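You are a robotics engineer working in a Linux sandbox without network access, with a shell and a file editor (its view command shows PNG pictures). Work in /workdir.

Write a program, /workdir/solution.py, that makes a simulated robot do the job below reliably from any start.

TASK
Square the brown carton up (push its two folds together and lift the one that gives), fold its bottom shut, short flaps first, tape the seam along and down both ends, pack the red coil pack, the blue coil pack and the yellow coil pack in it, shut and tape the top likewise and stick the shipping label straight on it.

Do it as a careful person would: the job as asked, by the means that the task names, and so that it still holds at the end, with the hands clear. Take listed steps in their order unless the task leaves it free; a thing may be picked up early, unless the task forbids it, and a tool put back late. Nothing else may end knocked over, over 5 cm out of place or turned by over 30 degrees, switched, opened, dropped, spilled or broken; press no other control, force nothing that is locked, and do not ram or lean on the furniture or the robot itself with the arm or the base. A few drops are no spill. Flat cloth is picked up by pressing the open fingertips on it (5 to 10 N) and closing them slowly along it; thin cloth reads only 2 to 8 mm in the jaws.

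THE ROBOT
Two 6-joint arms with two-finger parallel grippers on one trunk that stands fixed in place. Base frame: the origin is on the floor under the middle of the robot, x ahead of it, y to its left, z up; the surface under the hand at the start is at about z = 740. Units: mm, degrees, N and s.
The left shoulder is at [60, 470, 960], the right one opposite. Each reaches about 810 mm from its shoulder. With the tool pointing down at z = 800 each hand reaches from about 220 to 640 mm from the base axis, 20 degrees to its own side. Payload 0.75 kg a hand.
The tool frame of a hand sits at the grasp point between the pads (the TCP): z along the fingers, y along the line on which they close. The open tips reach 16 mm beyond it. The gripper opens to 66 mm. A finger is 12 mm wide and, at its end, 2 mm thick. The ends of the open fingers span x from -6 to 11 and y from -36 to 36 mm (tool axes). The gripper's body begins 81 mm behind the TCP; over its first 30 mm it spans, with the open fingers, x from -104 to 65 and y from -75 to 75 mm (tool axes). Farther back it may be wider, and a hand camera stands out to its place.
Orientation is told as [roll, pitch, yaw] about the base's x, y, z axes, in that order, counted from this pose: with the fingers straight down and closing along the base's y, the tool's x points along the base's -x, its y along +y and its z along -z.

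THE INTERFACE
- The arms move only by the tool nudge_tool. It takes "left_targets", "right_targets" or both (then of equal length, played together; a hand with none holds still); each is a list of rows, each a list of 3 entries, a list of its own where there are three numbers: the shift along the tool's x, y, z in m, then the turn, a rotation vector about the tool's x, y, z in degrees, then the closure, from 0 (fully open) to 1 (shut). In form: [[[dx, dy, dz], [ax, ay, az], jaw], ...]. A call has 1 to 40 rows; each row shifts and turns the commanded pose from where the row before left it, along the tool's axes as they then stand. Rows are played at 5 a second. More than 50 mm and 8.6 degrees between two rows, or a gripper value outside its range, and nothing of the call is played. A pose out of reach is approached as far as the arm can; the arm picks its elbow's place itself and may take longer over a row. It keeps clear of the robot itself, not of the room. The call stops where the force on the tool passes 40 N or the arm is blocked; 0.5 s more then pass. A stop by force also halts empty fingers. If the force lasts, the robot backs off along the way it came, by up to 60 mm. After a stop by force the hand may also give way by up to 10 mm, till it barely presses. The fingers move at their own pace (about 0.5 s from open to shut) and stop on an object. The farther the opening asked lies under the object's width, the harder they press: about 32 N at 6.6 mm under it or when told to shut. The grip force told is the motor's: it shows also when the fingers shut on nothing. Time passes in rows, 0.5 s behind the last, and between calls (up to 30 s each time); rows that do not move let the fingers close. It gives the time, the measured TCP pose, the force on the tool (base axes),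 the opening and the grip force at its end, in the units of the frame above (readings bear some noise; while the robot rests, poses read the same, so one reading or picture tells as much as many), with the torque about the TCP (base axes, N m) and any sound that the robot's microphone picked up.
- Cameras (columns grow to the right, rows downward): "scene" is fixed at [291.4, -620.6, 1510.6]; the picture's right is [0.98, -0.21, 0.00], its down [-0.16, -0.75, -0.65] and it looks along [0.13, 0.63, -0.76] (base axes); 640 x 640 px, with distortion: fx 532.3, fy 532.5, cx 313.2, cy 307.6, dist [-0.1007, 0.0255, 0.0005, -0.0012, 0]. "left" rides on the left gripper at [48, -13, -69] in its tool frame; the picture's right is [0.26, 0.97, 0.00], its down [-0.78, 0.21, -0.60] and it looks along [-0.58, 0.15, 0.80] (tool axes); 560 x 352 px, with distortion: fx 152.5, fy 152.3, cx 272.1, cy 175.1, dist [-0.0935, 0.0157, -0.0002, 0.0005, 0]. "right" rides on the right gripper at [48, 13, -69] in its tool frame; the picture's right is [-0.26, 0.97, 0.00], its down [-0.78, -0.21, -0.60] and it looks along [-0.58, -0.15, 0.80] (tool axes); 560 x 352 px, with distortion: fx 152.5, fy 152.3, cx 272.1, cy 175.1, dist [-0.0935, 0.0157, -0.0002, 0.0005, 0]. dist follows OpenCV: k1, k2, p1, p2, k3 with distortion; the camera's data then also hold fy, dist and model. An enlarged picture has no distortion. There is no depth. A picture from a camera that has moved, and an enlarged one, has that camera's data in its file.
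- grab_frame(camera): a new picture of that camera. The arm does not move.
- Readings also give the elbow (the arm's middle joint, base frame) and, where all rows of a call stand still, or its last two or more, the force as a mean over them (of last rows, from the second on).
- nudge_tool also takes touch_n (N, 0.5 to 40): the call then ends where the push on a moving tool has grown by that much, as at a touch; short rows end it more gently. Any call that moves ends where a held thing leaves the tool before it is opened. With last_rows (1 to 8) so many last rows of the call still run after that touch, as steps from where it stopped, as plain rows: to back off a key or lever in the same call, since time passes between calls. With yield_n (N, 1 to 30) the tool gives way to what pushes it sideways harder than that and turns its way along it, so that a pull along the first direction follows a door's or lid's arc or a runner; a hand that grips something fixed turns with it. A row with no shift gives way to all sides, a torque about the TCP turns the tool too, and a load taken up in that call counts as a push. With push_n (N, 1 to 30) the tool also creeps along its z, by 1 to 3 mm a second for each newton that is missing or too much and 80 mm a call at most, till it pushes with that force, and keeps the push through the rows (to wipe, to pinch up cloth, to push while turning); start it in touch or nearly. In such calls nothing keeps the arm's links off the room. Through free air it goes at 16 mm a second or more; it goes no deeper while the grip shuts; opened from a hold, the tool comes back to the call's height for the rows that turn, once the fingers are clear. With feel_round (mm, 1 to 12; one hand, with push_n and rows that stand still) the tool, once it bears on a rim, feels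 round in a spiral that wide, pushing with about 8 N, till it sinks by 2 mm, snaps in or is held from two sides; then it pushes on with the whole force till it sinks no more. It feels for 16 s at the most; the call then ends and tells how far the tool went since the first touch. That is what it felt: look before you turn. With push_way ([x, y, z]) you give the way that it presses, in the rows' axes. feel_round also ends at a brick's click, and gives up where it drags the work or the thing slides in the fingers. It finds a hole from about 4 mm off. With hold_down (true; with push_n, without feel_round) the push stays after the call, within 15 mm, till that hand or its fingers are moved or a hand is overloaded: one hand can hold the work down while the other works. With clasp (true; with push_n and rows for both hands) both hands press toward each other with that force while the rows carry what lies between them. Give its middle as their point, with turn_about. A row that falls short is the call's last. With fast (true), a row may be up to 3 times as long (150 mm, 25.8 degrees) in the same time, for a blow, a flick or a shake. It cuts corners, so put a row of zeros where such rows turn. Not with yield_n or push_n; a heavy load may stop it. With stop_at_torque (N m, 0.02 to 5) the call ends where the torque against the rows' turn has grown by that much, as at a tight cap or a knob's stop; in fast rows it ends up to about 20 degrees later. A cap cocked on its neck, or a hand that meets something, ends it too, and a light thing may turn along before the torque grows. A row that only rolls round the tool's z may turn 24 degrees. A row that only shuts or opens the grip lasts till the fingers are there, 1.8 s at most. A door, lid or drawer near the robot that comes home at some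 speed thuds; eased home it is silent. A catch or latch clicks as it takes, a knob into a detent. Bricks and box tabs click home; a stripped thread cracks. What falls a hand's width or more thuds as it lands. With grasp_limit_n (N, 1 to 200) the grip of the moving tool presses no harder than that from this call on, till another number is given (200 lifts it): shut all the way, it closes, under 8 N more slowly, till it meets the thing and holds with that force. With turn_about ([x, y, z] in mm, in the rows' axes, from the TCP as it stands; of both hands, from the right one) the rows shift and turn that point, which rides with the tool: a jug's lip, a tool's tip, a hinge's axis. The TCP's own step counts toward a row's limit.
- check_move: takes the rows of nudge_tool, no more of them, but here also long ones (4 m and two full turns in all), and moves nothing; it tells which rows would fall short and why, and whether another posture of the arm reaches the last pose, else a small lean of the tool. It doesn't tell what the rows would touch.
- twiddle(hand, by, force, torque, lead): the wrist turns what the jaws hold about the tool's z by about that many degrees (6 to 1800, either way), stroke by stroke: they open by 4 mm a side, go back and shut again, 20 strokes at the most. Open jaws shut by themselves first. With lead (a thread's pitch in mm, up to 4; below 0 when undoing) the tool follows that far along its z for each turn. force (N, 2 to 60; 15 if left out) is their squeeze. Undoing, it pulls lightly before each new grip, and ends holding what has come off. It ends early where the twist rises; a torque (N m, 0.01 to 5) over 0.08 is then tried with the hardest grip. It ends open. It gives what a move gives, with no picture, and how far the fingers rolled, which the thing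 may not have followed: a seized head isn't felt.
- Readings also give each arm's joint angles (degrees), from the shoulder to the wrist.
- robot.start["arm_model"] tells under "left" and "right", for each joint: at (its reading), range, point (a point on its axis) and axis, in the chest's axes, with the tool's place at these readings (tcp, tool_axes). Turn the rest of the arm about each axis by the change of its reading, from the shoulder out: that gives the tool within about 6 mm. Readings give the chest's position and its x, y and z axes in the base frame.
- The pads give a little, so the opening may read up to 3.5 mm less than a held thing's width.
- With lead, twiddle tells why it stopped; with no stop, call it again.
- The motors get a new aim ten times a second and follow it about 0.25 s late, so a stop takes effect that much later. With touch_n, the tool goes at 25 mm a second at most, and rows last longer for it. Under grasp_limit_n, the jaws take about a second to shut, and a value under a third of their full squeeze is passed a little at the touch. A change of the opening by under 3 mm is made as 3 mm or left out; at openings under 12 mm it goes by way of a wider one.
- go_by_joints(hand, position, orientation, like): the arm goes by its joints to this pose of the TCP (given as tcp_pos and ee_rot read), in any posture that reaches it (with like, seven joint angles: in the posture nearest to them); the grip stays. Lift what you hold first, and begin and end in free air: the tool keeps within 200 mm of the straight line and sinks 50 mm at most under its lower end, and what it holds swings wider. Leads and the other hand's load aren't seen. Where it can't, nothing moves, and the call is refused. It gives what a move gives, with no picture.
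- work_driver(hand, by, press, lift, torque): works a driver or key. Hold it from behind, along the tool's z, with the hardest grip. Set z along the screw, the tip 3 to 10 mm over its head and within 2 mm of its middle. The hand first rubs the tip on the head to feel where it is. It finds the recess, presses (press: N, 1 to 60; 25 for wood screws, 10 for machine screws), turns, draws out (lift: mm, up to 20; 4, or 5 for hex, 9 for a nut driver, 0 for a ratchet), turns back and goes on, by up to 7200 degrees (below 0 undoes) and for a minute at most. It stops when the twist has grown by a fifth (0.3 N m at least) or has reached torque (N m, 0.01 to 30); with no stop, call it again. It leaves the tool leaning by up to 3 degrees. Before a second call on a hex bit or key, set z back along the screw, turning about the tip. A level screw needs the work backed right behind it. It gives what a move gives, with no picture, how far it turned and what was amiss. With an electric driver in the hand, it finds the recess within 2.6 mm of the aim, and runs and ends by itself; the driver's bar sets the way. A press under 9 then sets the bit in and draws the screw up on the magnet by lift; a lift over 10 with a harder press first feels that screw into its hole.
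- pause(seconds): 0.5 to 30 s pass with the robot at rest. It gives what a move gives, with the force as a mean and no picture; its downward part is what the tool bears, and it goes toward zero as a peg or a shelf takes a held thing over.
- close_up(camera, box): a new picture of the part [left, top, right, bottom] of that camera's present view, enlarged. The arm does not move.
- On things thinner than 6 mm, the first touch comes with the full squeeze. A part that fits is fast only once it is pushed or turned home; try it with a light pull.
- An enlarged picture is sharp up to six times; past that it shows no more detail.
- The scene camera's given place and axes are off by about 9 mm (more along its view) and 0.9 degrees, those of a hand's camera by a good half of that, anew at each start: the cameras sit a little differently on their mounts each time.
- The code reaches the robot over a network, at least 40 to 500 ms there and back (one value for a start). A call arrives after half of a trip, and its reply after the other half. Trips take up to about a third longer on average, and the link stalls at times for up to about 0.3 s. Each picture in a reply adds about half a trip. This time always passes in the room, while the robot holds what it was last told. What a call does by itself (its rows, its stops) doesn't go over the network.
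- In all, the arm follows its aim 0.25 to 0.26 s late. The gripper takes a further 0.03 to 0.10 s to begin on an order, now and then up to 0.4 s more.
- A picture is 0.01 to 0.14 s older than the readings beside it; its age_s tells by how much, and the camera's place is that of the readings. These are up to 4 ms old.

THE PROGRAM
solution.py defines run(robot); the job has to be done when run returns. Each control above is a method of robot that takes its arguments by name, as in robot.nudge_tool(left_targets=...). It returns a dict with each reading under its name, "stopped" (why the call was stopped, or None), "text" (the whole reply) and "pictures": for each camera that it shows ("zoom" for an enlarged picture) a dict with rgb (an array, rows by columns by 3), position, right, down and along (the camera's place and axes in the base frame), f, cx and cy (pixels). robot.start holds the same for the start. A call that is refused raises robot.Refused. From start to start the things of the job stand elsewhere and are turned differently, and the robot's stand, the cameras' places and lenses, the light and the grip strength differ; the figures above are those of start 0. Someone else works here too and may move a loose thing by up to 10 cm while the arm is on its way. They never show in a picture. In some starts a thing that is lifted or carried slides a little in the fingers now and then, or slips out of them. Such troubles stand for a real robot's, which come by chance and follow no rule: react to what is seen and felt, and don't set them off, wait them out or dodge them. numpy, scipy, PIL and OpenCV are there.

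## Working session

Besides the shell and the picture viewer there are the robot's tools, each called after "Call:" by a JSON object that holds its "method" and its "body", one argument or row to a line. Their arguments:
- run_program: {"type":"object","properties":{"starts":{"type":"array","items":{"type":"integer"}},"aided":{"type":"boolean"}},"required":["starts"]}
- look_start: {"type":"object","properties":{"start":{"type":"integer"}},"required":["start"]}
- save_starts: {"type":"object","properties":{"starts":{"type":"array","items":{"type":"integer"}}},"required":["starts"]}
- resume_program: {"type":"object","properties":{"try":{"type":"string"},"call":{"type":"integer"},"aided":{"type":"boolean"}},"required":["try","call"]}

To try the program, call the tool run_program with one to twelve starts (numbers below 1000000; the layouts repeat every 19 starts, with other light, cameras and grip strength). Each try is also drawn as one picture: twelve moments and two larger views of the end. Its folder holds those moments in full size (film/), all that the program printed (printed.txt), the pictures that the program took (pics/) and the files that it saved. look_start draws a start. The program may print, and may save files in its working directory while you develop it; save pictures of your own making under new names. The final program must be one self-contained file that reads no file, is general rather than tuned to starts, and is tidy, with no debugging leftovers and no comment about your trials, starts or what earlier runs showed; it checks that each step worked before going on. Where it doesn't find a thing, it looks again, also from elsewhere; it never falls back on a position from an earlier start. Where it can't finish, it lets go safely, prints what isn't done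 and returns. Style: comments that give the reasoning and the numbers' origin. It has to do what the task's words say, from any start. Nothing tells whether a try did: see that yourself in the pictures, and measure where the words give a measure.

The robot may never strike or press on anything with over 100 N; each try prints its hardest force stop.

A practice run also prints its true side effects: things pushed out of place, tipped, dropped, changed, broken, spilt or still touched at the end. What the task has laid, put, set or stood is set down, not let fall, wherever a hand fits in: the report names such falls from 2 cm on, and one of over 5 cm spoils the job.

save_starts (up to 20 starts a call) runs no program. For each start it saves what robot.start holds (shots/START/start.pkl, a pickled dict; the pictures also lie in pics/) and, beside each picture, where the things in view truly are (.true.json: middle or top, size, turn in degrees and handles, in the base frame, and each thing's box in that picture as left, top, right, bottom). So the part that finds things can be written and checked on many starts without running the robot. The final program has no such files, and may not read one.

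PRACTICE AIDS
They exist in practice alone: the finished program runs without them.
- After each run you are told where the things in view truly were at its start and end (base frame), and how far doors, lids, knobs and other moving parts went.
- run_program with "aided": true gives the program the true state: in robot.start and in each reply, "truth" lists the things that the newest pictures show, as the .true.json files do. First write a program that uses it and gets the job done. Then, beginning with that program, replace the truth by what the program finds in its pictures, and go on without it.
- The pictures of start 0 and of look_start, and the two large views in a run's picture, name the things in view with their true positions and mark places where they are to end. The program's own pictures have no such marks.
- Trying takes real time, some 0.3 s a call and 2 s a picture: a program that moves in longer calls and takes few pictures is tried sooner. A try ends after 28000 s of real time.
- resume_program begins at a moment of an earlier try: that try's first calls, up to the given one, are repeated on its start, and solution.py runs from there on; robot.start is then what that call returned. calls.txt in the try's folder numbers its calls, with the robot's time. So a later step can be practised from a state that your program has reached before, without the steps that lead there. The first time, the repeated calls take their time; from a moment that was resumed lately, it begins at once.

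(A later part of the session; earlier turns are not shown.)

```bash
cd /workdir && cat parts/30_shapes.py parts/40_seeing.py
```

```text
# -------------------------------------------------------------------------------- the things

# The carton's measures: hinge to hinge 220 x 150, board 4 thick and outside the hinges. The long
# flaps hinge 50.5 from the middle, the short ones a board's thickness nearer; all are 76 long.
LENGTH, WIDTH, BOARD, FLAP = 220.0, 150.0, 4.0, 76.0
LONG_HINGE, SHORT_HINGE = 50.5, 46.5
END = LENGTH / 2 + BOARD                       # from the middle to an end wall's outer face
TOP = LONG_HINGE + BOARD / 2                   # ... and to the outer face of shut flaps
# Heights of the middle: lying on a long wall, standing on open flaps, standing on shut ones.
LYING, ON_FLAPS, UPRIGHT = TABLE + WIDTH / 2 + BOARD, TABLE + LONG_HINGE + FLAP, TABLE + TOP
SPREAD, SHUT = (0, 0, 0, 0), (90, 90, 90, 90)


@dataclass
class Carton:
    """The carton: `along` points from its left end to its right one, `across` away from the robot.

    `flaps` are the angles, inward from their walls' planes, of the left, right, near and far flap on
    top; `other_flaps` those underneath. A lying carton is the standing one tipped toward the robot.
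    `wall` is the angle between the lower long wall and the end walls: 2 when flat, 90 when square.
    """
    x: float
    y: float
    yaw: float
    lying: bool = True
    wall: float = 90
    flaps: tuple = SPREAD
    other_flaps: tuple = SPREAD

    @property
    def centre(self):
        if self.lying:
            return vec(self.x, self.y, TABLE + BOARD + WIDTH / 2 * sin(self.wall))
        return vec(self.x, self.y, UPRIGHT if self.other_flaps == SHUT else ON_FLAPS)

    @property
    def along(self):
        return heading(self.yaw)

    @property
    def across(self):
        return heading(self.yaw + 90)

    def point(self, along, across, up):
        return self.centre + self.along * along + self.across * across + Z * up

    def moved(self, x, y, yaw):
        return replace(self, x=x, y=y, yaw=yaw)

    def bulk(self):
        return self.shape()

    def shape(self):
        slant = heading(self.wall)
        walls = ((-X * LENGTH / 2, slant, leftward(slant), WIDTH, SHORT_HINGE),
                 (X * LENGTH / 2, slant, -leftward(slant), WIDTH, SHORT_HINGE),
                 (-slant * WIDTH / 2, X, -Y, LENGTH, LONG_HINGE),
                 (slant * WIDTH / 2, X, Y, LENGTH, LONG_HINGE))
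        boxes = []
        for (inner, run, out, length, hinge), upper, lower in zip(walls, self.flaps, self.other_flaps):
            middle = inner + out * BOARD / 2
            boxes.append((middle, columns(run, out, Z), (length + BOARD * sin(self.wall), BOARD, 2 * hinge)))
            for end, angle in ((Z, upper), (-Z, lower)):
                way, face = end * cos(angle) - out * sin(angle), out * cos(angle) + end * sin(angle)
                boxes.append((middle + end * hinge + way * FLAP / 2, columns(run, face, way), (length - 4, BOARD, FLAP)))
        return Boxes(boxes).placed(self.centre, about(2, self.yaw) @ about(0, 90 * self.lying))


def block(x, y, z, size):
    return Boxes([(vec(x, y, z), np.eye(3), size)])


def disc(x, y, z, radius, thickness):
    """Eight boxes turned about z make a 16-sided disc."""
    size = (2 * radius * 0.99, 2 * radius * 0.197, thickness)
    return Boxes((vec(x, y, z), about(2, 22.5 * i), size) for i in range(8))


@dataclass
class Thing:
    """A rigid thing on the table: `form` is the part that it is known by, `body` all that must not
    be hit, and `z` the height of its own origin."""
    form: Boxes
    body: Boxes
    z: float
    x: float = 0
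    y: float = 0
    yaw: float = 0

    @property
    def centre(self):
        return vec(self.x, self.y, self.z)

    @property
    def axes(self):
        return about(2, self.yaw)

    def moved(self, x, y, yaw):
        return replace(self, x=x, y=y, yaw=yaw)

    def shape(self):
        return self.form.placed(self.centre, self.axes)

    def bulk(self):
        return self.body.placed(self.centre, self.axes)


# The tape gun in its own axes: x from the handle to the nose, y toward the blade, z along the roll's axis.
GUN_HANDLE = block(-86.5, -17, 0, (128, 19, 31))
GUN_HUB = disc(36.5, 9.5, 25.5, 37.7, 2)
GUN_ROLL = disc(36.5, 9.5, 1, 55, 50)
ROLLER, ROLLER_RADIUS = vec(137.6, -46, 0), 14
GUN_WEIGHT, GUN_BALANCE = 4.5, vec(25, 5, 0)
GUN = Thing(GUN_HANDLE + GUN_HUB,
            GUN_HANDLE + GUN_ROLL + block(115, -30, 0, (75, 62, 56)) + block(20, -15, -27, (130, 70, 4)), TABLE + 29)

# The gun is taken 76 mm behind its middle. Its weight swings it down between the pads; it is let swing
# to 72 degrees, where it lies nearly in line with the hand and the jaws bear the roller's push best.
GUN_HOLD, GUN_SWING = vec(-76, -18, -4), 72
GUN_NOSE = vec(226, 0, -25)                    # the nose's lower edge, from the hold


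def gun_in_hand(swing, along=0, twist=0):
    """The gun's pose in tool axes. It swings and twists about the fingertips."""
    R = columns(vec(cos(swing), 0, sin(swing)), -Y, vec(sin(swing), 0, -cos(swing))) @ about(2, twist)
    return Pose(vec(2, 0, 12) - R @ (GUN_HOLD + X * along), R)


# Packs, tray and label have their x along a pack's or the label's length. The label overhangs its feeder by 30.
COLOURS = ('red', 'blue', 'yellow')
PACK_SIZE, STICKER_SIZE, PACK_WEIGHT = (104, 54, 44), (88, 46, 0.6), 1.5
PACK = Thing(block(0, 0, 22, STICKER_SIZE), block(0, 0, 0, PACK_SIZE), TABLE + 26)
TRAY = Thing(*[block(0, 0, 0, (150, 270, 14))] * 2, TABLE + 7)
LABEL_LENGTH, LABEL_WIDTH = 114, 76
LABEL_SHEET = block(0, 0, 0, (LABEL_LENGTH, LABEL_WIDTH, 0.6))
LABEL = Thing(LABEL_SHEET, LABEL_SHEET + block(32, 0, -38, (122, 120, 74)), TABLE + 75)
PLATFORM = block(-110, 0, 417, (600, 1600, 832))

# ------------------------------------------------------------------------------------ seeing

# Colours as ranges of ln(red / green) and ln(blue / green), which light and shade leave alone.
# A camera's cast is taken out by bringing the table to TABLE_HUE.
TABLE_HUE = vec(-0.49, -0.12)
HUES = {'table': ((-0.80, -0.27), (-0.30, 0.06)), 'card': ((0.07, 0.38), (-0.62, -0.20)),
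        'red': ((0.58, 3.0), (-0.55, 0.35)), 'blue': ((-1.6, -0.12), (0.16, 1.5)),
        'yellow': ((-0.05, 0.30), (-3.0, -0.66)), 'orange': ((0.27, 0.75), (-3.0, -0.56)),
        'grey': ((-0.14, 0.14), (-0.17, 0.14))}
RIM_HUES = {'red': (1, -0.1), 'blue': (-0.7, 0.7), 'yellow': (0.1, -1)}
# Brightness, with the table's as 1. The black robot takes on the hue of what is near it, so the dark is
# left out; white paper is told from the grey tray by being bright, though less so in a hand's shadow.
DARK, BRIGHT = 0.42, (1.3, 0.85)

# What is wrong with the robot's own figures: twelve errors of each arm (see true_pose), then shift and
# turn of each camera. The spreads follow the robot's description; the wrists carry most of its 2 to 6 degrees.
ARM_ERRORS = {'left': slice(0, 12), 'right': slice(12, 24)}
CAMERA_ERRORS = {'left': slice(24, 30), 'right': slice(30, 36), 'scene': slice(36, 42)}
ERROR_SPREAD = vec(*[0.3, 0.3, 0.3, 3, 3, 3, 4, 4, 4, 0.4, 0.4, 0.4] * 2, *[6, 6, 6, 0.5, 0.5, 0.5] * 2,
                   12, 12, 12, 0.9, 0.9, 0.9)


def hues_of(rgb):
    logs = np.log(cv2.GaussianBlur(rgb.astype(np.float32), (0, 0), 0.8) + 3)
    return logs[..., [0, 2]] - logs[..., 1:2]


def colour_cast(rgb):
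    """How far this camera shows the green table from TABLE_HUE."""
    hues = hues_of(rgb)
    green = (hues[..., 0] < -0.25) & (np.abs(hues[..., 1] + 0.14) < 0.24) & (rgb[..., 1] > 45)
    return np.median(hues[green], 0) - TABLE_HUE if green.sum() > 500 else np.zeros(2)


def camera_pose(picture):
    u, _, vt = np.linalg.svd(columns(*(vec(*picture[k]) for k in ('right', 'down', 'along'))))
    return Pose(vec(*picture['position']), u @ vt)


class View:
    """A picture and the camera that took it. `mount` is the camera's pose on the tool, whose arm's
    joints read `joints`; the scene camera has none and is mounted in the room."""

    def __init__(self, camera, picture, mount, joints, cast):
        self.camera, self.mount, self.joints = camera, mount, joints
        self.rgb = picture['rgb']
        self.hues = hues_of(self.rgb) - cast
        self.lit = np.ones(self.rgb.shape[:2], bool)
        light = cv2.GaussianBlur(self.rgb.max(2), (0, 0), 0.8)
        table = light[self.mask('table')]
        self.light = light / (np.median(table) if len(table) > 500 else 90)
        self.lit = self.light > DARK
        self.lens = vec([picture['f'], 0, picture['cx']], [0, picture.get('fy', picture['f']), picture['cy']], [0, 0, 1])
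        self.distortion = vec(*picture.get('dist', [0] * 5))
        self.tool = self.origin = self.axes = None

    def place(self, errors):
        self.tool = Pose(np.zeros(3), np.eye(3))
        if self.joints is not None:
            self.tool = true_pose(self.camera, self.joints, errors[ARM_ERRORS[self.camera]])
        error = errors[CAMERA_ERRORS[self.camera]]
        self.origin = self.tool.p + self.tool.R @ (self.mount.p + error[:3])
        self.axes = self.tool.R @ turned(error[3:]) @ self.mount.R
        return self

    def mask(self, *colours):
        found = np.zeros_like(self.lit)
        for colour in colours:
            low, high = np.transpose(HUES[colour])
            found |= ((self.hues > low) & (self.hues < high)).all(2)
        return found & self.lit

    def pixels(self, points):
        """Where points show; those behind the camera or far off its axis land outside the picture."""
        local = (points - self.origin) @ self.axes
        xy = local[..., :2] / np.maximum(local[..., 2:], 1e-3)
        r2 = (xy * xy).sum(-1, keepdims=True)
        k1, k2 = self.distortion[:2]
        return np.where(r2 < 9, xy * (1 + r2 * (k1 + r2 * k2)) * self.lens.diagonal()[:2] + self.lens[:2, 2], -9)

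    def read(self, image, points):
        """The values of `image` where the points show, 0 outside the picture."""
        u, v = np.moveaxis(np.rint(self.pixels(points)).astype(int), -1, 0)
        return np.pad(image, 1)[np.clip(v + 1, 0, image.shape[0] + 1), np.clip(u + 1, 0, image.shape[1] + 1)]

    def sights(self, pixels):
        """Lines of sight through pixels, in the camera's axes."""
        xy = cv2.undistortPointsIter(pixels.reshape(-1, 1, 2), self.lens, self.distortion, None, None,
                                     (cv2.TERM_CRITERIA_COUNT, 30, 0)) if pixels.size else pixels
        return unit(np.concatenate([xy.reshape(pixels.shape), np.ones(pixels.shape[:-1] + (1,))], -1))

    def papers(self, z, area):
        """A mask for each patch of white paper, print and all, that would have about this area at height z."""
        pale = (np.abs(self.hues) < 0.28).all(2)
        for white in (pale & (self.light > least) for least in BRIGHT):
            for contour in cv2.findContours(np.uint8(white), cv2.RETR_CCOMP, cv2.CHAIN_APPROX_NONE)[0]:
                if len(contour) > 30 and cv2.contourArea(contour, oriented=True) < 0:
                    sights = self.sights(contour[:, 0].astype(float)) @ self.axes.T
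                    border = np.float32(sights[:, :2] * (z - self.origin[2]) / np.minimum(sights[:, 2:], -1e-3))
                    hull = cv2.contourArea(cv2.convexHull(border))
                    if 0.3 < hull / area < 1.4 and cv2.contourArea(border) > 0.6 * hull:
                        yield cv2.drawContours(np.zeros(white.shape, np.uint8), [contour], 0, 1, cv2.FILLED) > 0

    def outline(self, inside, outside, near, margin, trusted=None):
        """The border between two masks, within `margin` of the shape `near`, where trusted(origin, rays)."""
        inside = cv2.morphologyEx(inside.astype(np.uint8), cv2.MORPH_OPEN, np.ones((3, 3)))
        contours = cv2.findContours(inside, cv2.RETR_LIST, cv2.CHAIN_APPROX_NONE)[0]
        points = np.concatenate([np.zeros((0, 2), int), *(c[:, 0] for c in contours)])
        smooth = cv2.GaussianBlur(inside.astype(np.float32), (0, 0), 1.8)
        outward = unit(1e-9 - columns(*(g[points[:, 1], points[:, 0]] for g in np.gradient(smooth)[::-1])))
        steps = np.arange(-2.5, 4.01, 0.5)
        probes = np.moveaxis(points[:, None] + outward[:, None] * steps[:, None], -1, 0)[::-1]
        keep = (ndimage.map_coordinates(inside, probes[..., 1], order=0) > 0) \
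            & (ndimage.map_coordinates(outside.astype(np.uint8), probes[..., -1], order=0) > 0)
        points, outward, probes = points[keep].astype(float), outward[keep], probes[:, keep]
        # Summing the inner colour's share across the border places it to a fraction of a pixel.
        colours = columns(*(ndimage.map_coordinates(self.rgb[..., c].astype(float), probes, order=1) for c in range(3)))
        contrast = colours[:, :1] - colours[:, -1:]
        share = np.clip(((colours - colours[:, -1:]) * contrast).sum(2) / ((contrast ** 2).sum(2) + 1), 0, 1)
        points += outward * (steps[0] - 0.25 + 0.5 * share.sum(1, keepdims=True))
        sights = self.sights(np.stack([points, points + outward]))
        rays = sights[0] @ self.axes.T
        close = np.flatnonzero((np.abs(near.miss(self.origin, rays)) < margin) & (trusted(self.origin, rays) if trusted else True))
        pixel = np.linalg.norm(near.centres.mean(0) - self.origin) / self.lens[0, 0]
        return Outline(self, sights[:, close[::len(close) // 250 + 1]], math.hypot(pixel, 2))


# `sights` holds a line through each border point and one a pixel farther out; `noise` is in mm.
Outline = namedtuple('Outline', 'view sights noise')
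Fit = namedtuple('Fit', 'values doubt support')


def misses(shape, outlines, which=0):
    origins = np.concatenate([np.broadcast_to(o.view.origin, o.sights[0].shape) for o in outlines])
    return shape.miss(origins, np.concatenate([o.sights[which] @ o.view.axes.T for o in outlines]))


def fit_outlines(shapes_for, guess, spread, groups, reach):
    """The values for which the shapes' outlines lie on the ones seen.

    shapes_for(values) gives one shape for each group of outlines. Border points count only within a
    band that narrows from `reach` to 3 mm, and only if their outer side faces away from the shape.
    Returns the values, their standard deviations and the number of border points that agree.
    """
    def residuals(values, which=0):
        return np.concatenate([misses(s, g, which) for s, g in zip(shapes_for(values), groups)])

    guess, spread = vec(*guess), vec(*spread)
    noise = np.concatenate([np.full(o.sights.shape[1], o.noise) for group in groups for o in group])
    values = guess.copy()
    for band in np.r_[reach, np.geomspace(reach, 3, 9), 3]:
        r = residuals(values)
        weights = (residuals(values, 1) > r + 0.05) * np.clip(1 - (r / band) ** 2, 0, 1) / np.hypot(noise, band / 2)
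        slopes = columns(*((residuals(values + step) - r) / 0.05 * weights for step in np.eye(len(values)) * 0.05))
        normal = slopes.T @ slopes + np.diag(spread ** -2)
        values = values - np.linalg.solve(normal, slopes.T @ (r * weights) + (values - guess) / spread ** 2)
    residuals(values)
    return Fit(values, np.sqrt(np.linalg.inv(normal).diagonal()), int((weights > 0).sum()))


def search(thing, views, scores, span, turn):
    """Move the thing, by up to `span` mm and `turn` degrees, to where it covers the best of the
    views' score pictures. Returns it and the mean score, summed over the views."""
    points = thing.moved(0, 0, 0).shape().samples(20)
    points = points[::len(points) // 90 + 1]
    size = np.linalg.norm(points[:, :2], axis=1).max()
    step = min(max(span / 8, 4), size / 4)
    while True:
        shifts = np.arange(-span, span + 1, step)
        places = np.array(list(itertools.product(thing.x + shifts, thing.y + shifts, [0])))
        best = []
        for yaw in thing.yaw + np.linspace(-turn, turn, 2 * math.ceil(math.radians(turn) * size / step / 1.5) + 1):
            trial = places[:, None] + points @ about(2, yaw).T
            total = sum(view.read(score, trial).mean(1) for view, score in zip(views, scores))
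            best.append((total.max(), *places[total.argmax(), :2], yaw))
        value, *pose = max(best)
        thing = thing.moved(*pose)
        if step <= 4:
            return thing, value
        span, turn, step = 1.5 * step, min(turn, math.degrees(1.5 * step / size)), max(step / 3, 4)


def carton_masks(view):
    """The carton's pixels, and those against which its outline is to be trusted. So for all things."""
    return view.mask('card', 'orange'), view.mask('table')


def gun_masks(view):
    return view.mask('red'), view.mask('table', 'orange', 'card', 'grey')


def tray_masks(view):
    return view.mask('grey', 'red', 'blue', 'yellow'), view.mask('table')


def label_masks(view, z=LABEL.z):
    paper = np.any([np.zeros_like(view.lit), *view.papers(z, LABEL_LENGTH * LABEL_WIDTH)], 0)
    return paper, ~paper


def pack_masks(view, colour, z=PACK.z + PACK_SIZE[2] / 2):
    """A pack is known by the white sticker on its top and the rim of its own colour round that.
    The rim is thin and the sticker's glare pales it, so only the direction of its hue counts."""
    along = view.hues @ unit(vec(*RIM_HUES[colour]))
    tinted = along > np.maximum(0.8 * np.linalg.norm(view.hues, axis=2), 0.14)
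    stickers = [patch for patch in view.papers(z, np.prod(STICKER_SIZE[:2]))
                if tinted[ndimage.binary_dilation(patch, iterations=2) & ~patch].mean() > 0.35]
    inside = np.any([np.zeros_like(tinted), *stickers], 0)
    return inside, view.lit & ~inside


def find(thing, views, masks, span, turn):
    """The thing where the views show it, within `span` mm and `turn` degrees of where it was; else None."""
    masks = [masks(view) for view in views]
    scores = [inside - 1.5 * view.mask('table') for view, (inside, _) in zip(views, masks)]
    thing, score = search(thing, views, scores, span, turn)
    if score < 0.25:
        return None
    outlines = [view.outline(*pair, thing.shape(), 25) for view, pair in zip(views, masks)]
    fit = fit_outlines(lambda values: [thing.moved(*values).shape()], (thing.x, thing.y, thing.yaw), (15, 15, 10), [outlines], 18)
    return thing.moved(*fit.values) if fit.support > 40 and fit.doubt.max() < 2 else None


def find_carton(carton, views, room, span=0):
    """The carton as the views show it, and the share of its outline that this explains. It is sought within
    `span` mm of where it was expected; each hinge is first tried through its range."""
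    def carton_for(values):
        return replace(carton.moved(*values[:3]), wall=max(values[3], 2), flaps=tuple(values[4:]) or carton.flaps)

    def misfit(values):
        return np.minimum(np.abs(misses(carton_for(values).shape(), outlines)), 10).sum() + np.abs(values - guess).sum() / 2

    masks = [carton_masks(view) for view in views]
    if span:
        carton = search(carton, views, [inside - 2.0 * outside for inside, outside in masks], span, span / 3)[0]
    outlines = [view.outline(*pair, carton.shape(), 60, room.on_bare_table) for view, pair in zip(views, masks)]
    count = sum(o.sights.shape[1] for o in outlines)
    if count < 60:
        return carton, 0
    flaps = () if carton.lying else carton.flaps
    values = guess = vec(carton.x, carton.y, carton.yaw, carton.wall, *flaps)
    for reach in (25, 10):
        for i, angles in enumerate([range(2, 125, 6)] + [range(0, 95, 6)] * len(flaps), 3):
            trials = [values] + [np.r_[values[:i], angle, values[i + 1:]] for angle in angles]
            values = min(trials, key=misfit)
        fit = fit_outlines(lambda v: [carton_for(v).shape()], values, [15, 15, 8, 8] + [8] * len(flaps), [outlines], reach)
        values = fit.values
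    return carton_for(values), fit.support / count


def is_taped(carton, views):
    """Whether no spot of the seam or of the ends below it shows as bare board. Tape is 0.25 to 0.6 more
    orange than the board beside it; glare or a glancing view can hide that, but not from all sides."""
    spots = [(along, TOP, Z) for along in range(-100, 101, 20)]
    spots += [(side * END, TOP - down, side * carton.along) for side in (-1, 1) for down in (12, 28)]
    for along, up, normal in spots:
        points = np.array([carton.point(along, across, up) for across in (0, -48, 48)])
        tints = [view.read(view.hues[..., 0] - view.hues[..., 1], points) for view in views
                 if unit(view.origin - points[0]) @ normal > 0.4]
        if tints and 0.3 < max(tint[0] for tint in tints) and max(tint[0] - tint[1:].max() for tint in tints) < 0.1:
            return False
    return True


def find_held_gun(view):
    """The gun's swing in the right hand and how far it has slid along, as that hand's camera shows; None if it shows no gun."""
    def form_for(values):
        return GUN.form.placed(*gun_in_hand(*values)[:2]).placed(*view.tool[:2])

    def overlap(values):
        covered = form_for(values).miss(view.origin, rays) < 0
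        return (covered & red[rows, cols]).sum() / (covered | red[rows, cols]).sum()

    # The hub is dull in the shade, so here all counts as red that is redder than board and tape.
    red = view.lit & (view.hues @ vec(1, 0.8) > 0.11)
    rows, cols = np.multiply(np.nonzero(view.lit[::4, ::4]), 4)
    rays = view.sights(np.c_[cols, rows].astype(float)) @ view.axes.T
    swing = max(range(24, 92, 3), key=lambda swing: overlap([swing]))
    guess = max(itertools.product(range(swing - 6, swing + 7, 2), range(-16, 17, 8)), key=overlap)
    if overlap(guess) < 0.5:
        return None
    outline = view.outline(red, view.lit & ~red, form_for(guess), 12)
    return tuple(fit_outlines(lambda values: [form_for(values)], (*guess, 0), (4, 5, 3), [[outline]], 8).values[:2])


def calibrate(views, carton):
    """The robot's errors and the flat carton's place that make all views of it agree."""
    def shapes_for(values):
        for view in views:
            view.place(values[3:])
        return [carton.moved(*values[:3]).shape()]

    outlines = [v.outline(v.mask('card'), v.mask('table'), carton.shape(), 60) for v in views]
    fit = fit_outlines(shapes_for, [carton.x, carton.y, carton.yaw, *ERROR_SPREAD * 0], [50, 50, 10, *ERROR_SPREAD],
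                       [outlines], 45)
    carton = carton.moved(*fit.values[:3])
    agreement = [np.sum(np.abs(misses(carton.shape(), [o])) < 2) for o in outlines]
    return fit.values[3:], carton, agreement
```

```bash
cd /workdir && cat parts/50_room.py parts/60_motion.py
```

```text
# ----------------------------------------------------------------------------- keeping clear

CELL = 10
GRID = np.stack(np.meshgrid(np.arange(120, 1000, CELL), np.arange(-1000, 800, CELL), [TABLE], indexing='ij'), -1)[:, :, 0]
CLUTTER_TOP = TABLE + 160                      # heaps of cloth stand up to 145 high
CLEARANCE = 25                                 # kept on free moves: several times the arm's lag and sag


def on_grid(values, points):
    cells = np.moveaxis((points[..., :2] - GRID[0, 0, :2]) / CELL, -1, 0)
    return ndimage.map_coordinates(values, cells, order=1, mode='nearest')


def signed_distance(region):
    """Distance from a region of the grid, below 0 within it."""
    if not region.any():
        return np.full(region.shape, 1e3)
    outside, inside = ndimage.distance_transform_edt(~region), ndimage.distance_transform_edt(region)
    return np.where(region, 0.5 - inside, outside - 0.5) * CELL


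class Room:
    """What the arms must not meet: the table, the robot, the things of the job by name, and clutter,
    which is whatever else hides the table. Until the table is mapped, all of it counts as cluttered."""

    def __init__(self, scene_camera):
        self.fixed = PLATFORM + block(*scene_camera, (160, 160, 160))
        for shoulder in SHOULDER.values():
            self.fixed += block(*shoulder - Z * 60, (190, 190, 240))
        self.things = {}
        self.from_clutter = np.full(GRID.shape[:2], -1e3)
        self.from_table = np.full(GRID.shape[:2], -1e3)

    def supposing(self, name, thing):
        """The room as it would be with a thing elsewhere."""
        room = copy.copy(self)
        room.things = {**self.things, name: thing.bulk()}
        return room

    def map_table(self, views):
        green = np.any([view.read(ndimage.binary_erosion(view.mask('table')), GRID) for view in views], 0)
        green = ndimage.binary_opening(green)
        table = cv2.fillConvexPoly(np.zeros(green.shape, np.uint8), cv2.convexHull(cv2.findNonZero(np.uint8(green))), 1) > 0
        # Known things hide a little more than they stand on, and slivers along the edge are no clutter.
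        known = sum(self.things.values(), Boxes()).distance(GRID) < 35
        self.from_clutter = signed_distance(ndimage.binary_opening(table & ~green & ~known, iterations=2))
        self.from_table = signed_distance(table)

    def on_bare_table(self, origin, rays):
        """Which lines of sight end well inside the table's edge and pass the other things by. The floor,
        the tape roll and a pack's shaded side all have nearly the carton's colour."""
        ends = origin + rays * (TABLE - origin[2]) / np.minimum(rays[:, 2:], -1e-3)
        others = sum((shape for name, shape in self.things.items() if name != 'carton'), Boxes())
        return (on_grid(self.from_table, ends) < -15) & (others.miss(origin, rays) > 10)

    def above_table(self, points, but=()):
        """Distance of points from all that stands on or by the table, but the named things."""
        shapes = sum((shape for name, shape in self.things.items() if name not in but), self.fixed)
        aside, above = on_grid(self.from_clutter, points), points[..., 2] - CLUTTER_TOP
        clutter = np.hypot(np.maximum(aside, 0), np.maximum(above, 0)) + np.minimum(np.maximum(aside, above), 0)
        return np.minimum(shapes.distance(points), clutter)

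    def distance(self, points, but=()):
        return np.minimum(self.above_table(points, but), points[..., 2] - TABLE)


def find_route(hand, start, goal, tool_balls, distance, sway=2):
    """Postures that lead from start to goal, joined by straight moves of the joints, clear of
    everything by CLEARANCE; near the two ends only by as much as those allow. The upward direction
    in tool axes strays from those at the ends by `sway`, or by more where there is no such way.

    Shortest paths are tried through a net of postures above and between the ends, and only the
    links on such a path are checked.
    """
    ends = np.stack([start, goal])
    end_points, radii = arm_balls(hand, ends, tool_balls)
    end_room, end_ups = distance(end_points) - radii, forward(hand, ends).R[:, 2]

    def clear(postures):
        points, ups = arm_balls(hand, postures, tool_balls)[0], forward(hand, postures).R[:, 2]
        allowed = (end_room[:, None] - 3 + 0.15 / scatter ** 2 * np.linalg.norm(points - end_points[:, None], axis=-1)).min(0)
        return ((distance(points) - radii >= np.minimum(allowed, CLEARANCE)).all(1) & (points[..., 2].max(1) < 1420)
                & (np.abs(ups - np.clip(ups, end_ups.min(0), end_ups.max(0))).max(1) < sway * scatter))

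    raised = [nearest_posture(hand, p + Z * up - R[:, 2] * back, R, q) for q in ends for p, R in [forward(hand, q)[:2]]
              for up, back in ((0, 0), (50, 0), (110, 0), (180, 0), (20, 50), (80, 60))]
    rng = np.random.default_rng(0)
    for scatter in (1, 1.6, 2.4):
        blends = start + rng.random((200, 1)) * (goal - start)
        nodes = np.vstack([raised, blends + rng.normal(vec(0, -8, -5, 0, 0, 0), vec(10, 12, 12, 15, 15, 15) * scatter, (200, 6))])
        # The robot may refuse to pass a straight wrist while other joints move, so that is done between twin postures.
        twins = [np.where(np.arange(6) == 4, bend, nodes[:90]) for bend in (-23, 23) if start[4] * goal[4] < 0]
        nodes = np.vstack([nodes, *twins])
        nodes = np.vstack([ends, nodes[clear(nodes) & (room_in_joints(nodes) > 3) & (np.abs(nodes[:, 4]) > 22)]])
        gaps = (nodes[:, None] - nodes) * vec(1, 1, 1, 0.6, 0.6, 0.4)
        costs = np.linalg.norm(gaps, axis=-1) + 8
        costs[(np.outer(nodes[:, 4], nodes[:, 4]) < 0) & (np.abs(np.delete(gaps, 4, -1)).max(-1) > 0.1)] = 0
        checked = set()
        for _ in range(400):
            before = dijkstra(costs, indices=0, return_predecessors=True)[1]
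            path = [1]
            while path[-1] > 0:
                path.append(before[path[-1]])
            if path[-1] < 0:
                break
            for a, b in zip(path, path[1:]):
                if (a, b) not in checked and not clear(np.linspace(nodes[a], nodes[b], int(costs[a, b] / 2))).all():
                    costs[a, b] = costs[b, a] = 0
                    break
                checked.add((a, b))
            else:
                return nodes[path[::-1]]
    raise Trouble(f'no clear way for the {hand} arm')


def room_along(hand, p, R):
    """For runs of poses (along the last axis but the vector's), each of the two postures and the
    degrees it has to spare: from the joints' limits, and from a straight wrist, which cannot be steered."""
    postures = inverse(hand, p, R)
    room = np.minimum(room_in_joints(postures), np.abs(postures[..., 4]) - 5).min(-1)
    jumps = np.abs(np.diff(postures, axis=-2)).max((-1, -2), initial=0)
    return postures, np.where(jumps < 130, room, -90)


# ------------------------------------------------------------------------------------ moving

# The joints are springs with friction, so each aim is led by what the joint will lag: its load over its
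# stiffness (N m per radian), and its friction (degrees) in the way it last moved. The robot carries
# only 71 % of its own weight by itself, and the shoulder's friction grows with its load.
STIFFNESS = vec(200, 80, 155, 46, 107, 22)
FRICTION = vec(0.13, 0.3, 0.45, 0.2, 0.25, 0.2)
FRICTION_BY_LOAD = vec(0, 0.12, 0, 0, 0, 0)
UNCARRIED = 0.29
ROW_SHIFT, ROW_TURN, ROWS = 48, 8.4, 40        # just under what a row and a call of nudge_tool may hold
CLEAR_FIELD = 10                               # a hand camera sees freely to 20 degrees either side of this angle to the tool's z
NO_FORCE = (np.zeros(3), FINGERTIP)


class Stopped(Trouble):
    """The robot ended a move early."""


class Arm:
    """One arm's aim. Postures are those of a flawless arm, poses true ones; `joints` and `read` are readings.

    `holds` names what it carries, `load` is that thing's (weight, centre in tool axes) and `cargo` its
    balls. `push` is the (force, point in tool axes) with which the arm is to press on the work.
    """

    def __init__(self, hand, reply):
        self.hand = hand
        self.errors = np.zeros(12)
        self.aim = np.delete(reply[f'{hand}_joint angles'], 2)
        self.lead = np.zeros(6)
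        self.opening = OPEN
        self.push, self.pushing = NO_FORCE, np.zeros(3)
        self.command = None
        self.unload()
        self.take(reply)

    def unload(self):
        self.holds, self.load, self.cargo = None, (0, FINGERTIP), np.zeros((0, 4))

    def take(self, reply):
        R = Rotation.from_euler('xyz', reply[f'{self.hand}_ee_rot'], degrees=True).as_matrix() @ FINGERS_DOWN
        self.read = Pose(vec(*reply[f'{self.hand}_tcp_pos']), R)
        self.width = reply[f'{self.hand}_gripper_width']
        self.joints = nearest_posture(self.hand, *self.read[:2], np.delete(reply[f'{self.hand}_joint angles'], 2))

    @property
    def goal(self):
        return Pose(*forward(self.hand, self.aim)[:2], self.opening)

    @property
    def pose(self):
        return true_pose(self.hand, self.joints, self.errors)

    @property
    def tip(self):
        pose = self.pose
        return pose.p + pose.R @ FINGERTIP

    @property
    def offset(self):
        """How far the fingertips are from their goal: what they touch is not quite where it was thought."""
        goal = self.goal
        return self.tip - goal.p - goal.R @ FINGERTIP

    def aim_where_it_is(self):
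        self.aim, self.lead = nearest_posture(self.hand, *self.pose[:2], self.joints), np.zeros(6)
        self.push, self.pushing = NO_FORCE, np.zeros(3)

    def balls(self, opening=None):
        return np.vstack([hand_balls(self.hand, self.width if opening is None else opening), self.cargo])

    def aim_at(self, posture):
        """Take a new aim; returns the pose to tell the robot so that the arm gets there."""
        self.lead = np.clip(self.lead + (posture - self.aim) / 0.25, -1, 1)
        self.aim = posture
        chain = forward(self.hand, posture)
        own = own_weight_torques(self.hand, chain)
        extra = (joint_torques(self.hand, chain, chain.p + chain.R @ self.load[1], Z * self.load[0])
                 + joint_torques(self.hand, chain, chain.p + chain.R @ self.push[1], self.pushing))
        lag = self.lead * (FRICTION + FRICTION_BY_LOAD * np.abs(own + extra)) + np.degrees((UNCARRIED * own + extra) / STIFFNESS)
        return Pose(*forward(self.hand, joints_for(self.hand, posture, self.errors) + lag)[:2], self.opening)


class Body:
    """The robot: its two arms, its cameras and its ears."""

    def __init__(self, robot):
        self.robot = robot
        pictures = robot.start['pictures']
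        self.arms = {hand: Arm(hand, robot.start) for hand in HANDS}
        self.left, self.right = self.arms.values()
        self.errors = np.zeros(len(ERROR_SPREAD))
        self.casts = {camera: colour_cast(picture['rgb']) for camera, picture in pictures.items()}
        self.mounts = {}
        for hand, arm in self.arms.items():
            camera = camera_pose(pictures[hand])
            self.mounts[hand] = Pose(arm.read.R.T @ (camera.p - arm.read.p), arm.read.R.T @ camera.R)
        self.room = Room(pictures['scene']['position'])
        self.heard = []
        self.rows_a_call = ROWS

    def adopt(self, errors):
        self.errors = errors
        for hand, arm in self.arms.items():
            arm.errors = errors[ARM_ERRORS[hand]]
            arm.aim_where_it_is()

    def view(self, camera, picture):
        mount, joints = camera_pose(picture), None
        if camera in HANDS:
            pose, mount = mount, self.mounts[camera]
            R = pose.R @ mount.R.T
            joints = nearest_posture(camera, pose.p - R @ mount.p, R, self.arms[camera].joints)
        return View(camera, picture, mount, joints, self.casts[camera]).place(self.errors)

    def look(self, camera):
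        return self.view(camera, self.robot.grab_frame(camera=camera)['pictures'][camera])

    def call(self, control, moving=(), **arguments):
        try:
            reply = getattr(self.robot, control)(**arguments)
        except self.robot.Refused as refusal:
            reply = {'stopped': f'refused: {refusal}'}
        else:
            for arm in self.arms.values():
                arm.take(reply)
            self.heard += [sound.strip() for line in reply['text'].splitlines() if line.startswith('heard:')
                           for sound in line[6:].split(',')]
        if reply['stopped'] or 'out of reach' in reply['text']:
            for arm in moving:
                # The robot now holds the arm where it is, so its command is known but for the joints' friction.
                arm.aim_where_it_is()
                arm.command = arm.aim_at(arm.aim)
            raise Stopped(reply['stopped'] or 'a pose was out of reach')

    def pause(self, seconds):
        self.call('pause', seconds=seconds)

    def swing(self, arm, posture):
        """Go by the joints. This alone passes a straight wrist, and it makes the commanded pose known."""
        told = arm.aim_at(posture)
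        self.call('go_by_joints', [arm], hand=arm.hand, position=told.p.tolist(),
                  orientation=Rotation.from_matrix(told.R @ FINGERS_DOWN).as_euler('xyz', degrees=True).tolist(),
                  like=np.insert(joints_for(arm.hand, posture, arm.errors), 2, 0).tolist())
        arm.command = told

    def play(self, tracks):
        """Take the arms through equally long lists of (posture, opening), a row or more for each."""
        for arm in tracks:
            if arm.command is None:
                self.swing(arm, arm.aim)
        rows = {arm: [] for arm in tracks}
        count = len(next(iter(tracks.values())))
        for i, entries in enumerate(zip(*tracks.values())):
            told = {}
            for arm, (posture, arm.opening) in zip(tracks, entries):
                # A change of push is spread over the first five rows.
                arm.pushing = arm.pushing + (arm.push[0] - arm.pushing) / max(min(count, 5) - i, 1)
                told[arm] = arm.aim_at(posture)
            parts = max(rows_between(arm.command, pose, ROW_SHIFT, ROW_TURN) for arm, pose in told.items())
            for arm, pose in told.items():
                steps = [between(arm.command, pose, t) for t in np.linspace(0, 1, parts + 1)]
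                rows[arm] += [[(a.R.T @ (b.p - a.p) / 1000).tolist(), turn_of(a.R.T @ b.R).tolist(), 1 - arm.opening / OPEN]
                              for a, b in zip(steps, steps[1:])]
                arm.command = pose
        for first in range(0, len(rows[arm]), self.rows_a_call):
            self.call('nudge_tool', tracks, **{f'{arm.hand}_targets': rows[arm][first:first + self.rows_a_call] for arm in tracks})

    def move(self, paths, step=25, turn=5.5, settle=0):
        """Straight moves of one or both hands through lists of poses, by `step` mm and `turn` degrees a row."""
        arms = [self.arms[hand] for hand in paths]
        tracks = {arm: [(arm.aim, arm.opening)] for arm in arms}
        previous = [arm.goal for arm in arms]
        for poses in zip(*paths.values()):
            parts = max(rows_between(a, b, step, turn) for a, b in zip(previous, poses))
            for track, arm, a, b in zip(tracks.values(), arms, previous, poses):
                opening = track[-1][1] if b.opening is None else float(b.opening)
                for t in np.linspace(0, 1, parts + 1)[1:]:
                    posture = nearest_posture(arm.hand, *between(a, b, t)[:2], track[-1][0])
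                    if np.abs(posture - track[-1][0]).max() > 70 or posture[2] < ELBOW_OFFSET + 8 \
                            or (np.clip(posture, *JOINT_RANGE) != posture).any():
                        raise Trouble(f'the {arm.hand} arm cannot follow its path')
                    track.append((posture, opening))
            previous = poses
        self.play({arm: track[1:] + track[-1:] * settle for arm, track in tracks.items()})

    def go(self, hand, *poses, **pace):
        self.move({hand: poses}, **pace)

    def shift(self, hand, by, **pace):
        self.go(hand, shifted(self.arms[hand].goal, by), **pace)

    def grip(self, hand, opening):
        """Open or shut the fingers; with their delay they need four rows. Returns the width they reach."""
        self.go(hand, self.arms[hand].goal._replace(opening=opening), settle=3)
        return self.arms[hand].width

    def feel_down(self, poses):
        """Lower hands through their poses, 2 mm at a time, till something stops them. Returns how far from the poses that was."""
        found = {}
        for up in range(3, -12, -2):
            heights = {hand: self.arms[hand].tip[2] for hand in poses if hand not in found}
            self.move({hand: [shifted(poses[hand], Z * up)] for hand in heights}, settle=1)
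            for hand, height in heights.items():
                arm = self.arms[hand]
                if height - arm.tip[2] < 0.7 and arm.offset[2] > 1.8:
                    found[hand] = Z * (up + arm.offset[2])
            if len(found) == len(poses):
                return found
        raise Trouble('the fingers do not find the table')

    def press_together(self, yaw, force, lift=0):
        """Have the hands press toward each other along a carton at this yaw, and upward, from their next move on."""
        for hand, arm in self.arms.items():
            arm.push = (-SIDE[hand] * heading(yaw) * force + Z * lift, FINGERTIP)

    def relax(self):
        """Have both hands stop pressing with their next move."""
        self.left.push = self.right.push = NO_FORCE

    def distance_for(self, hand, but=()):
        """Distance from the room and from the other arm, as a function of points."""
        other = self.right if hand == 'left' else self.left
        centres, radii = arm_balls(other.hand, other.aim, other.balls())

        def distance(points):
            apart = np.sqrt(np.maximum((points ** 2).sum(-1)[..., None] - 2 * points @ centres.T + (centres ** 2).sum(1), 0))
            return np.minimum(self.room.distance(points, but), (apart - radii).min(-1))
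        return distance

    def travel(self, hand, posture, opening=None):
        """A free move, round whatever is in the way; what is carried tilts by some 25 degrees at most.
        The fingers take their opening on the way."""
        arm = self.arms[hand]
        opening = arm.opening if opening is None else float(opening)
        route = find_route(hand, arm.aim, posture, arm.balls(max(opening, arm.width)), self.distance_for(hand),
                           0.45 if arm.holds else 2)
        track = []
        for a, b in zip(route, route[1:]):
            postures = np.linspace(a, b, int(np.abs((b - a) * vec(1.3, 1.3, 1.3, 1, 1, 1)).sum() / 11) + 2)
            if a[4] * b[4] < 0:
                enter, leave = np.clip((np.sign(a[4]) * vec(20, -20) - a[4]) / (b[4] - a[4]), 0, 1)
                track += [(q, opening) for q in np.linspace(a, a + (b - a) * enter, int(len(postures) * enter) + 2)]
                self.play({arm: track})
                self.swing(arm, a + (b - a) * leave)
                track, postures = [], np.linspace(arm.aim, b, int(len(postures) * (1 - leave)) + 2)
            track += [(q, opening) for q in postures[1:]]
        self.play({arm: track + track[-1:]})

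    def back_off(self, hand):
        """Let go of a flap or a handle, and draw the hand out of the work. What it carries is lifted straight up."""
        arm = self.arms[hand]
        points, radii = arm_balls(hand, arm.aim, arm.balls())
        if (self.distance_for(hand)(points) - radii).min() < CLEARANCE:
            if not arm.holds:
                self.grip(hand, min(arm.width + 24, OPEN))
                self.shift(hand, Z * 10 - arm.goal.R[:, 2] * 45, step=10)
            self.shift(hand, Z * 70, step=15)
        arm.command = None

    def approach(self, hand, poses):
        """Travel to the first of the poses, in the posture that suits all of them."""
        postures, room = room_along(hand, *stacked(poses))
        best = np.argmax(np.minimum(room, 15) - np.abs(postures[:, 0] - self.arms[hand].aim).sum(1) / 60)
        if room[best] < -20:
            raise Trouble(f'the {hand} arm does not reach the work')
        self.travel(hand, postures[best, 0], poses[0].opening)

    def viewpoints(self, hand, target, distance, slants):
        """Postures, clear of everything, from which the hand's camera sees the target past the fingers;
        `slants` are degrees from straight down. Also the cameras' bearings."""
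        grid = vec(*itertools.product(range(0, 360, 20), slants, range(0, 360, 30)))
        R = about(2, grid[:, 0]) @ about(1, grid[:, 1]) @ about(2, grid[:, 2]) @ FINGERS_DOWN
        camera = target - R[..., 2] * distance
        R = R @ about(1, CLEAR_FIELD)
        postures = inverse(hand, camera - R @ self.mounts[hand].p, R).reshape(-1, 6)
        bearings = np.tile(grid[:, 0], 2)
        usable = (room_in_joints(postures) > 8) & (np.abs(postures[:, 4]) > 25)
        postures, bearings = postures[usable], bearings[usable]
        points, radii = arm_balls(hand, postures, self.arms[hand].balls(OPEN))
        clear = (self.distance_for(hand)(points) - radii).min(1) > CLEARANCE + 5
        return postures[clear], bearings[clear]

    def look_at(self, hand, shape, distance, slants, side=None):
        """A picture of the shape from a handy viewpoint that shows most of it, if may be from the bearing `side`."""
        points = shape.samples(60)
        for slants in (slants, range(0, 70, 11)):
            postures, bearings = self.viewpoints(hand, points.mean(0), distance, slants)
            if len(postures):
                break
        else:
            raise Trouble(f'the {hand} camera has no place to look from')
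        tool = forward(hand, postures)
        seen = (points - tool.p[:, None]) @ tool.R - self.mounts[hand].p
        shown = np.abs(np.degrees(np.arctan2(-seen[..., 0], seen[..., 2])) - CLEAR_FIELD) < 20
        effort = np.abs(postures - self.arms[hand].aim).sum(1) / 10 - 100 * shown.mean(1)
        if side is not None:
            effort += np.abs(wrapped(bearings - side))
        self.travel(hand, postures[effort.argmin()])
        return self.look(hand)


def rows_between(a, b, step, turn):
    return max(1, math.ceil(max(np.linalg.norm(b.p - a.p) / step, np.linalg.norm(turn_of(a.R.T @ b.R)) / turn) - 1e-6))


def stacked(poses):
    return np.array([pose.p for pose in poses]), np.array([pose.R for pose in poses])
```

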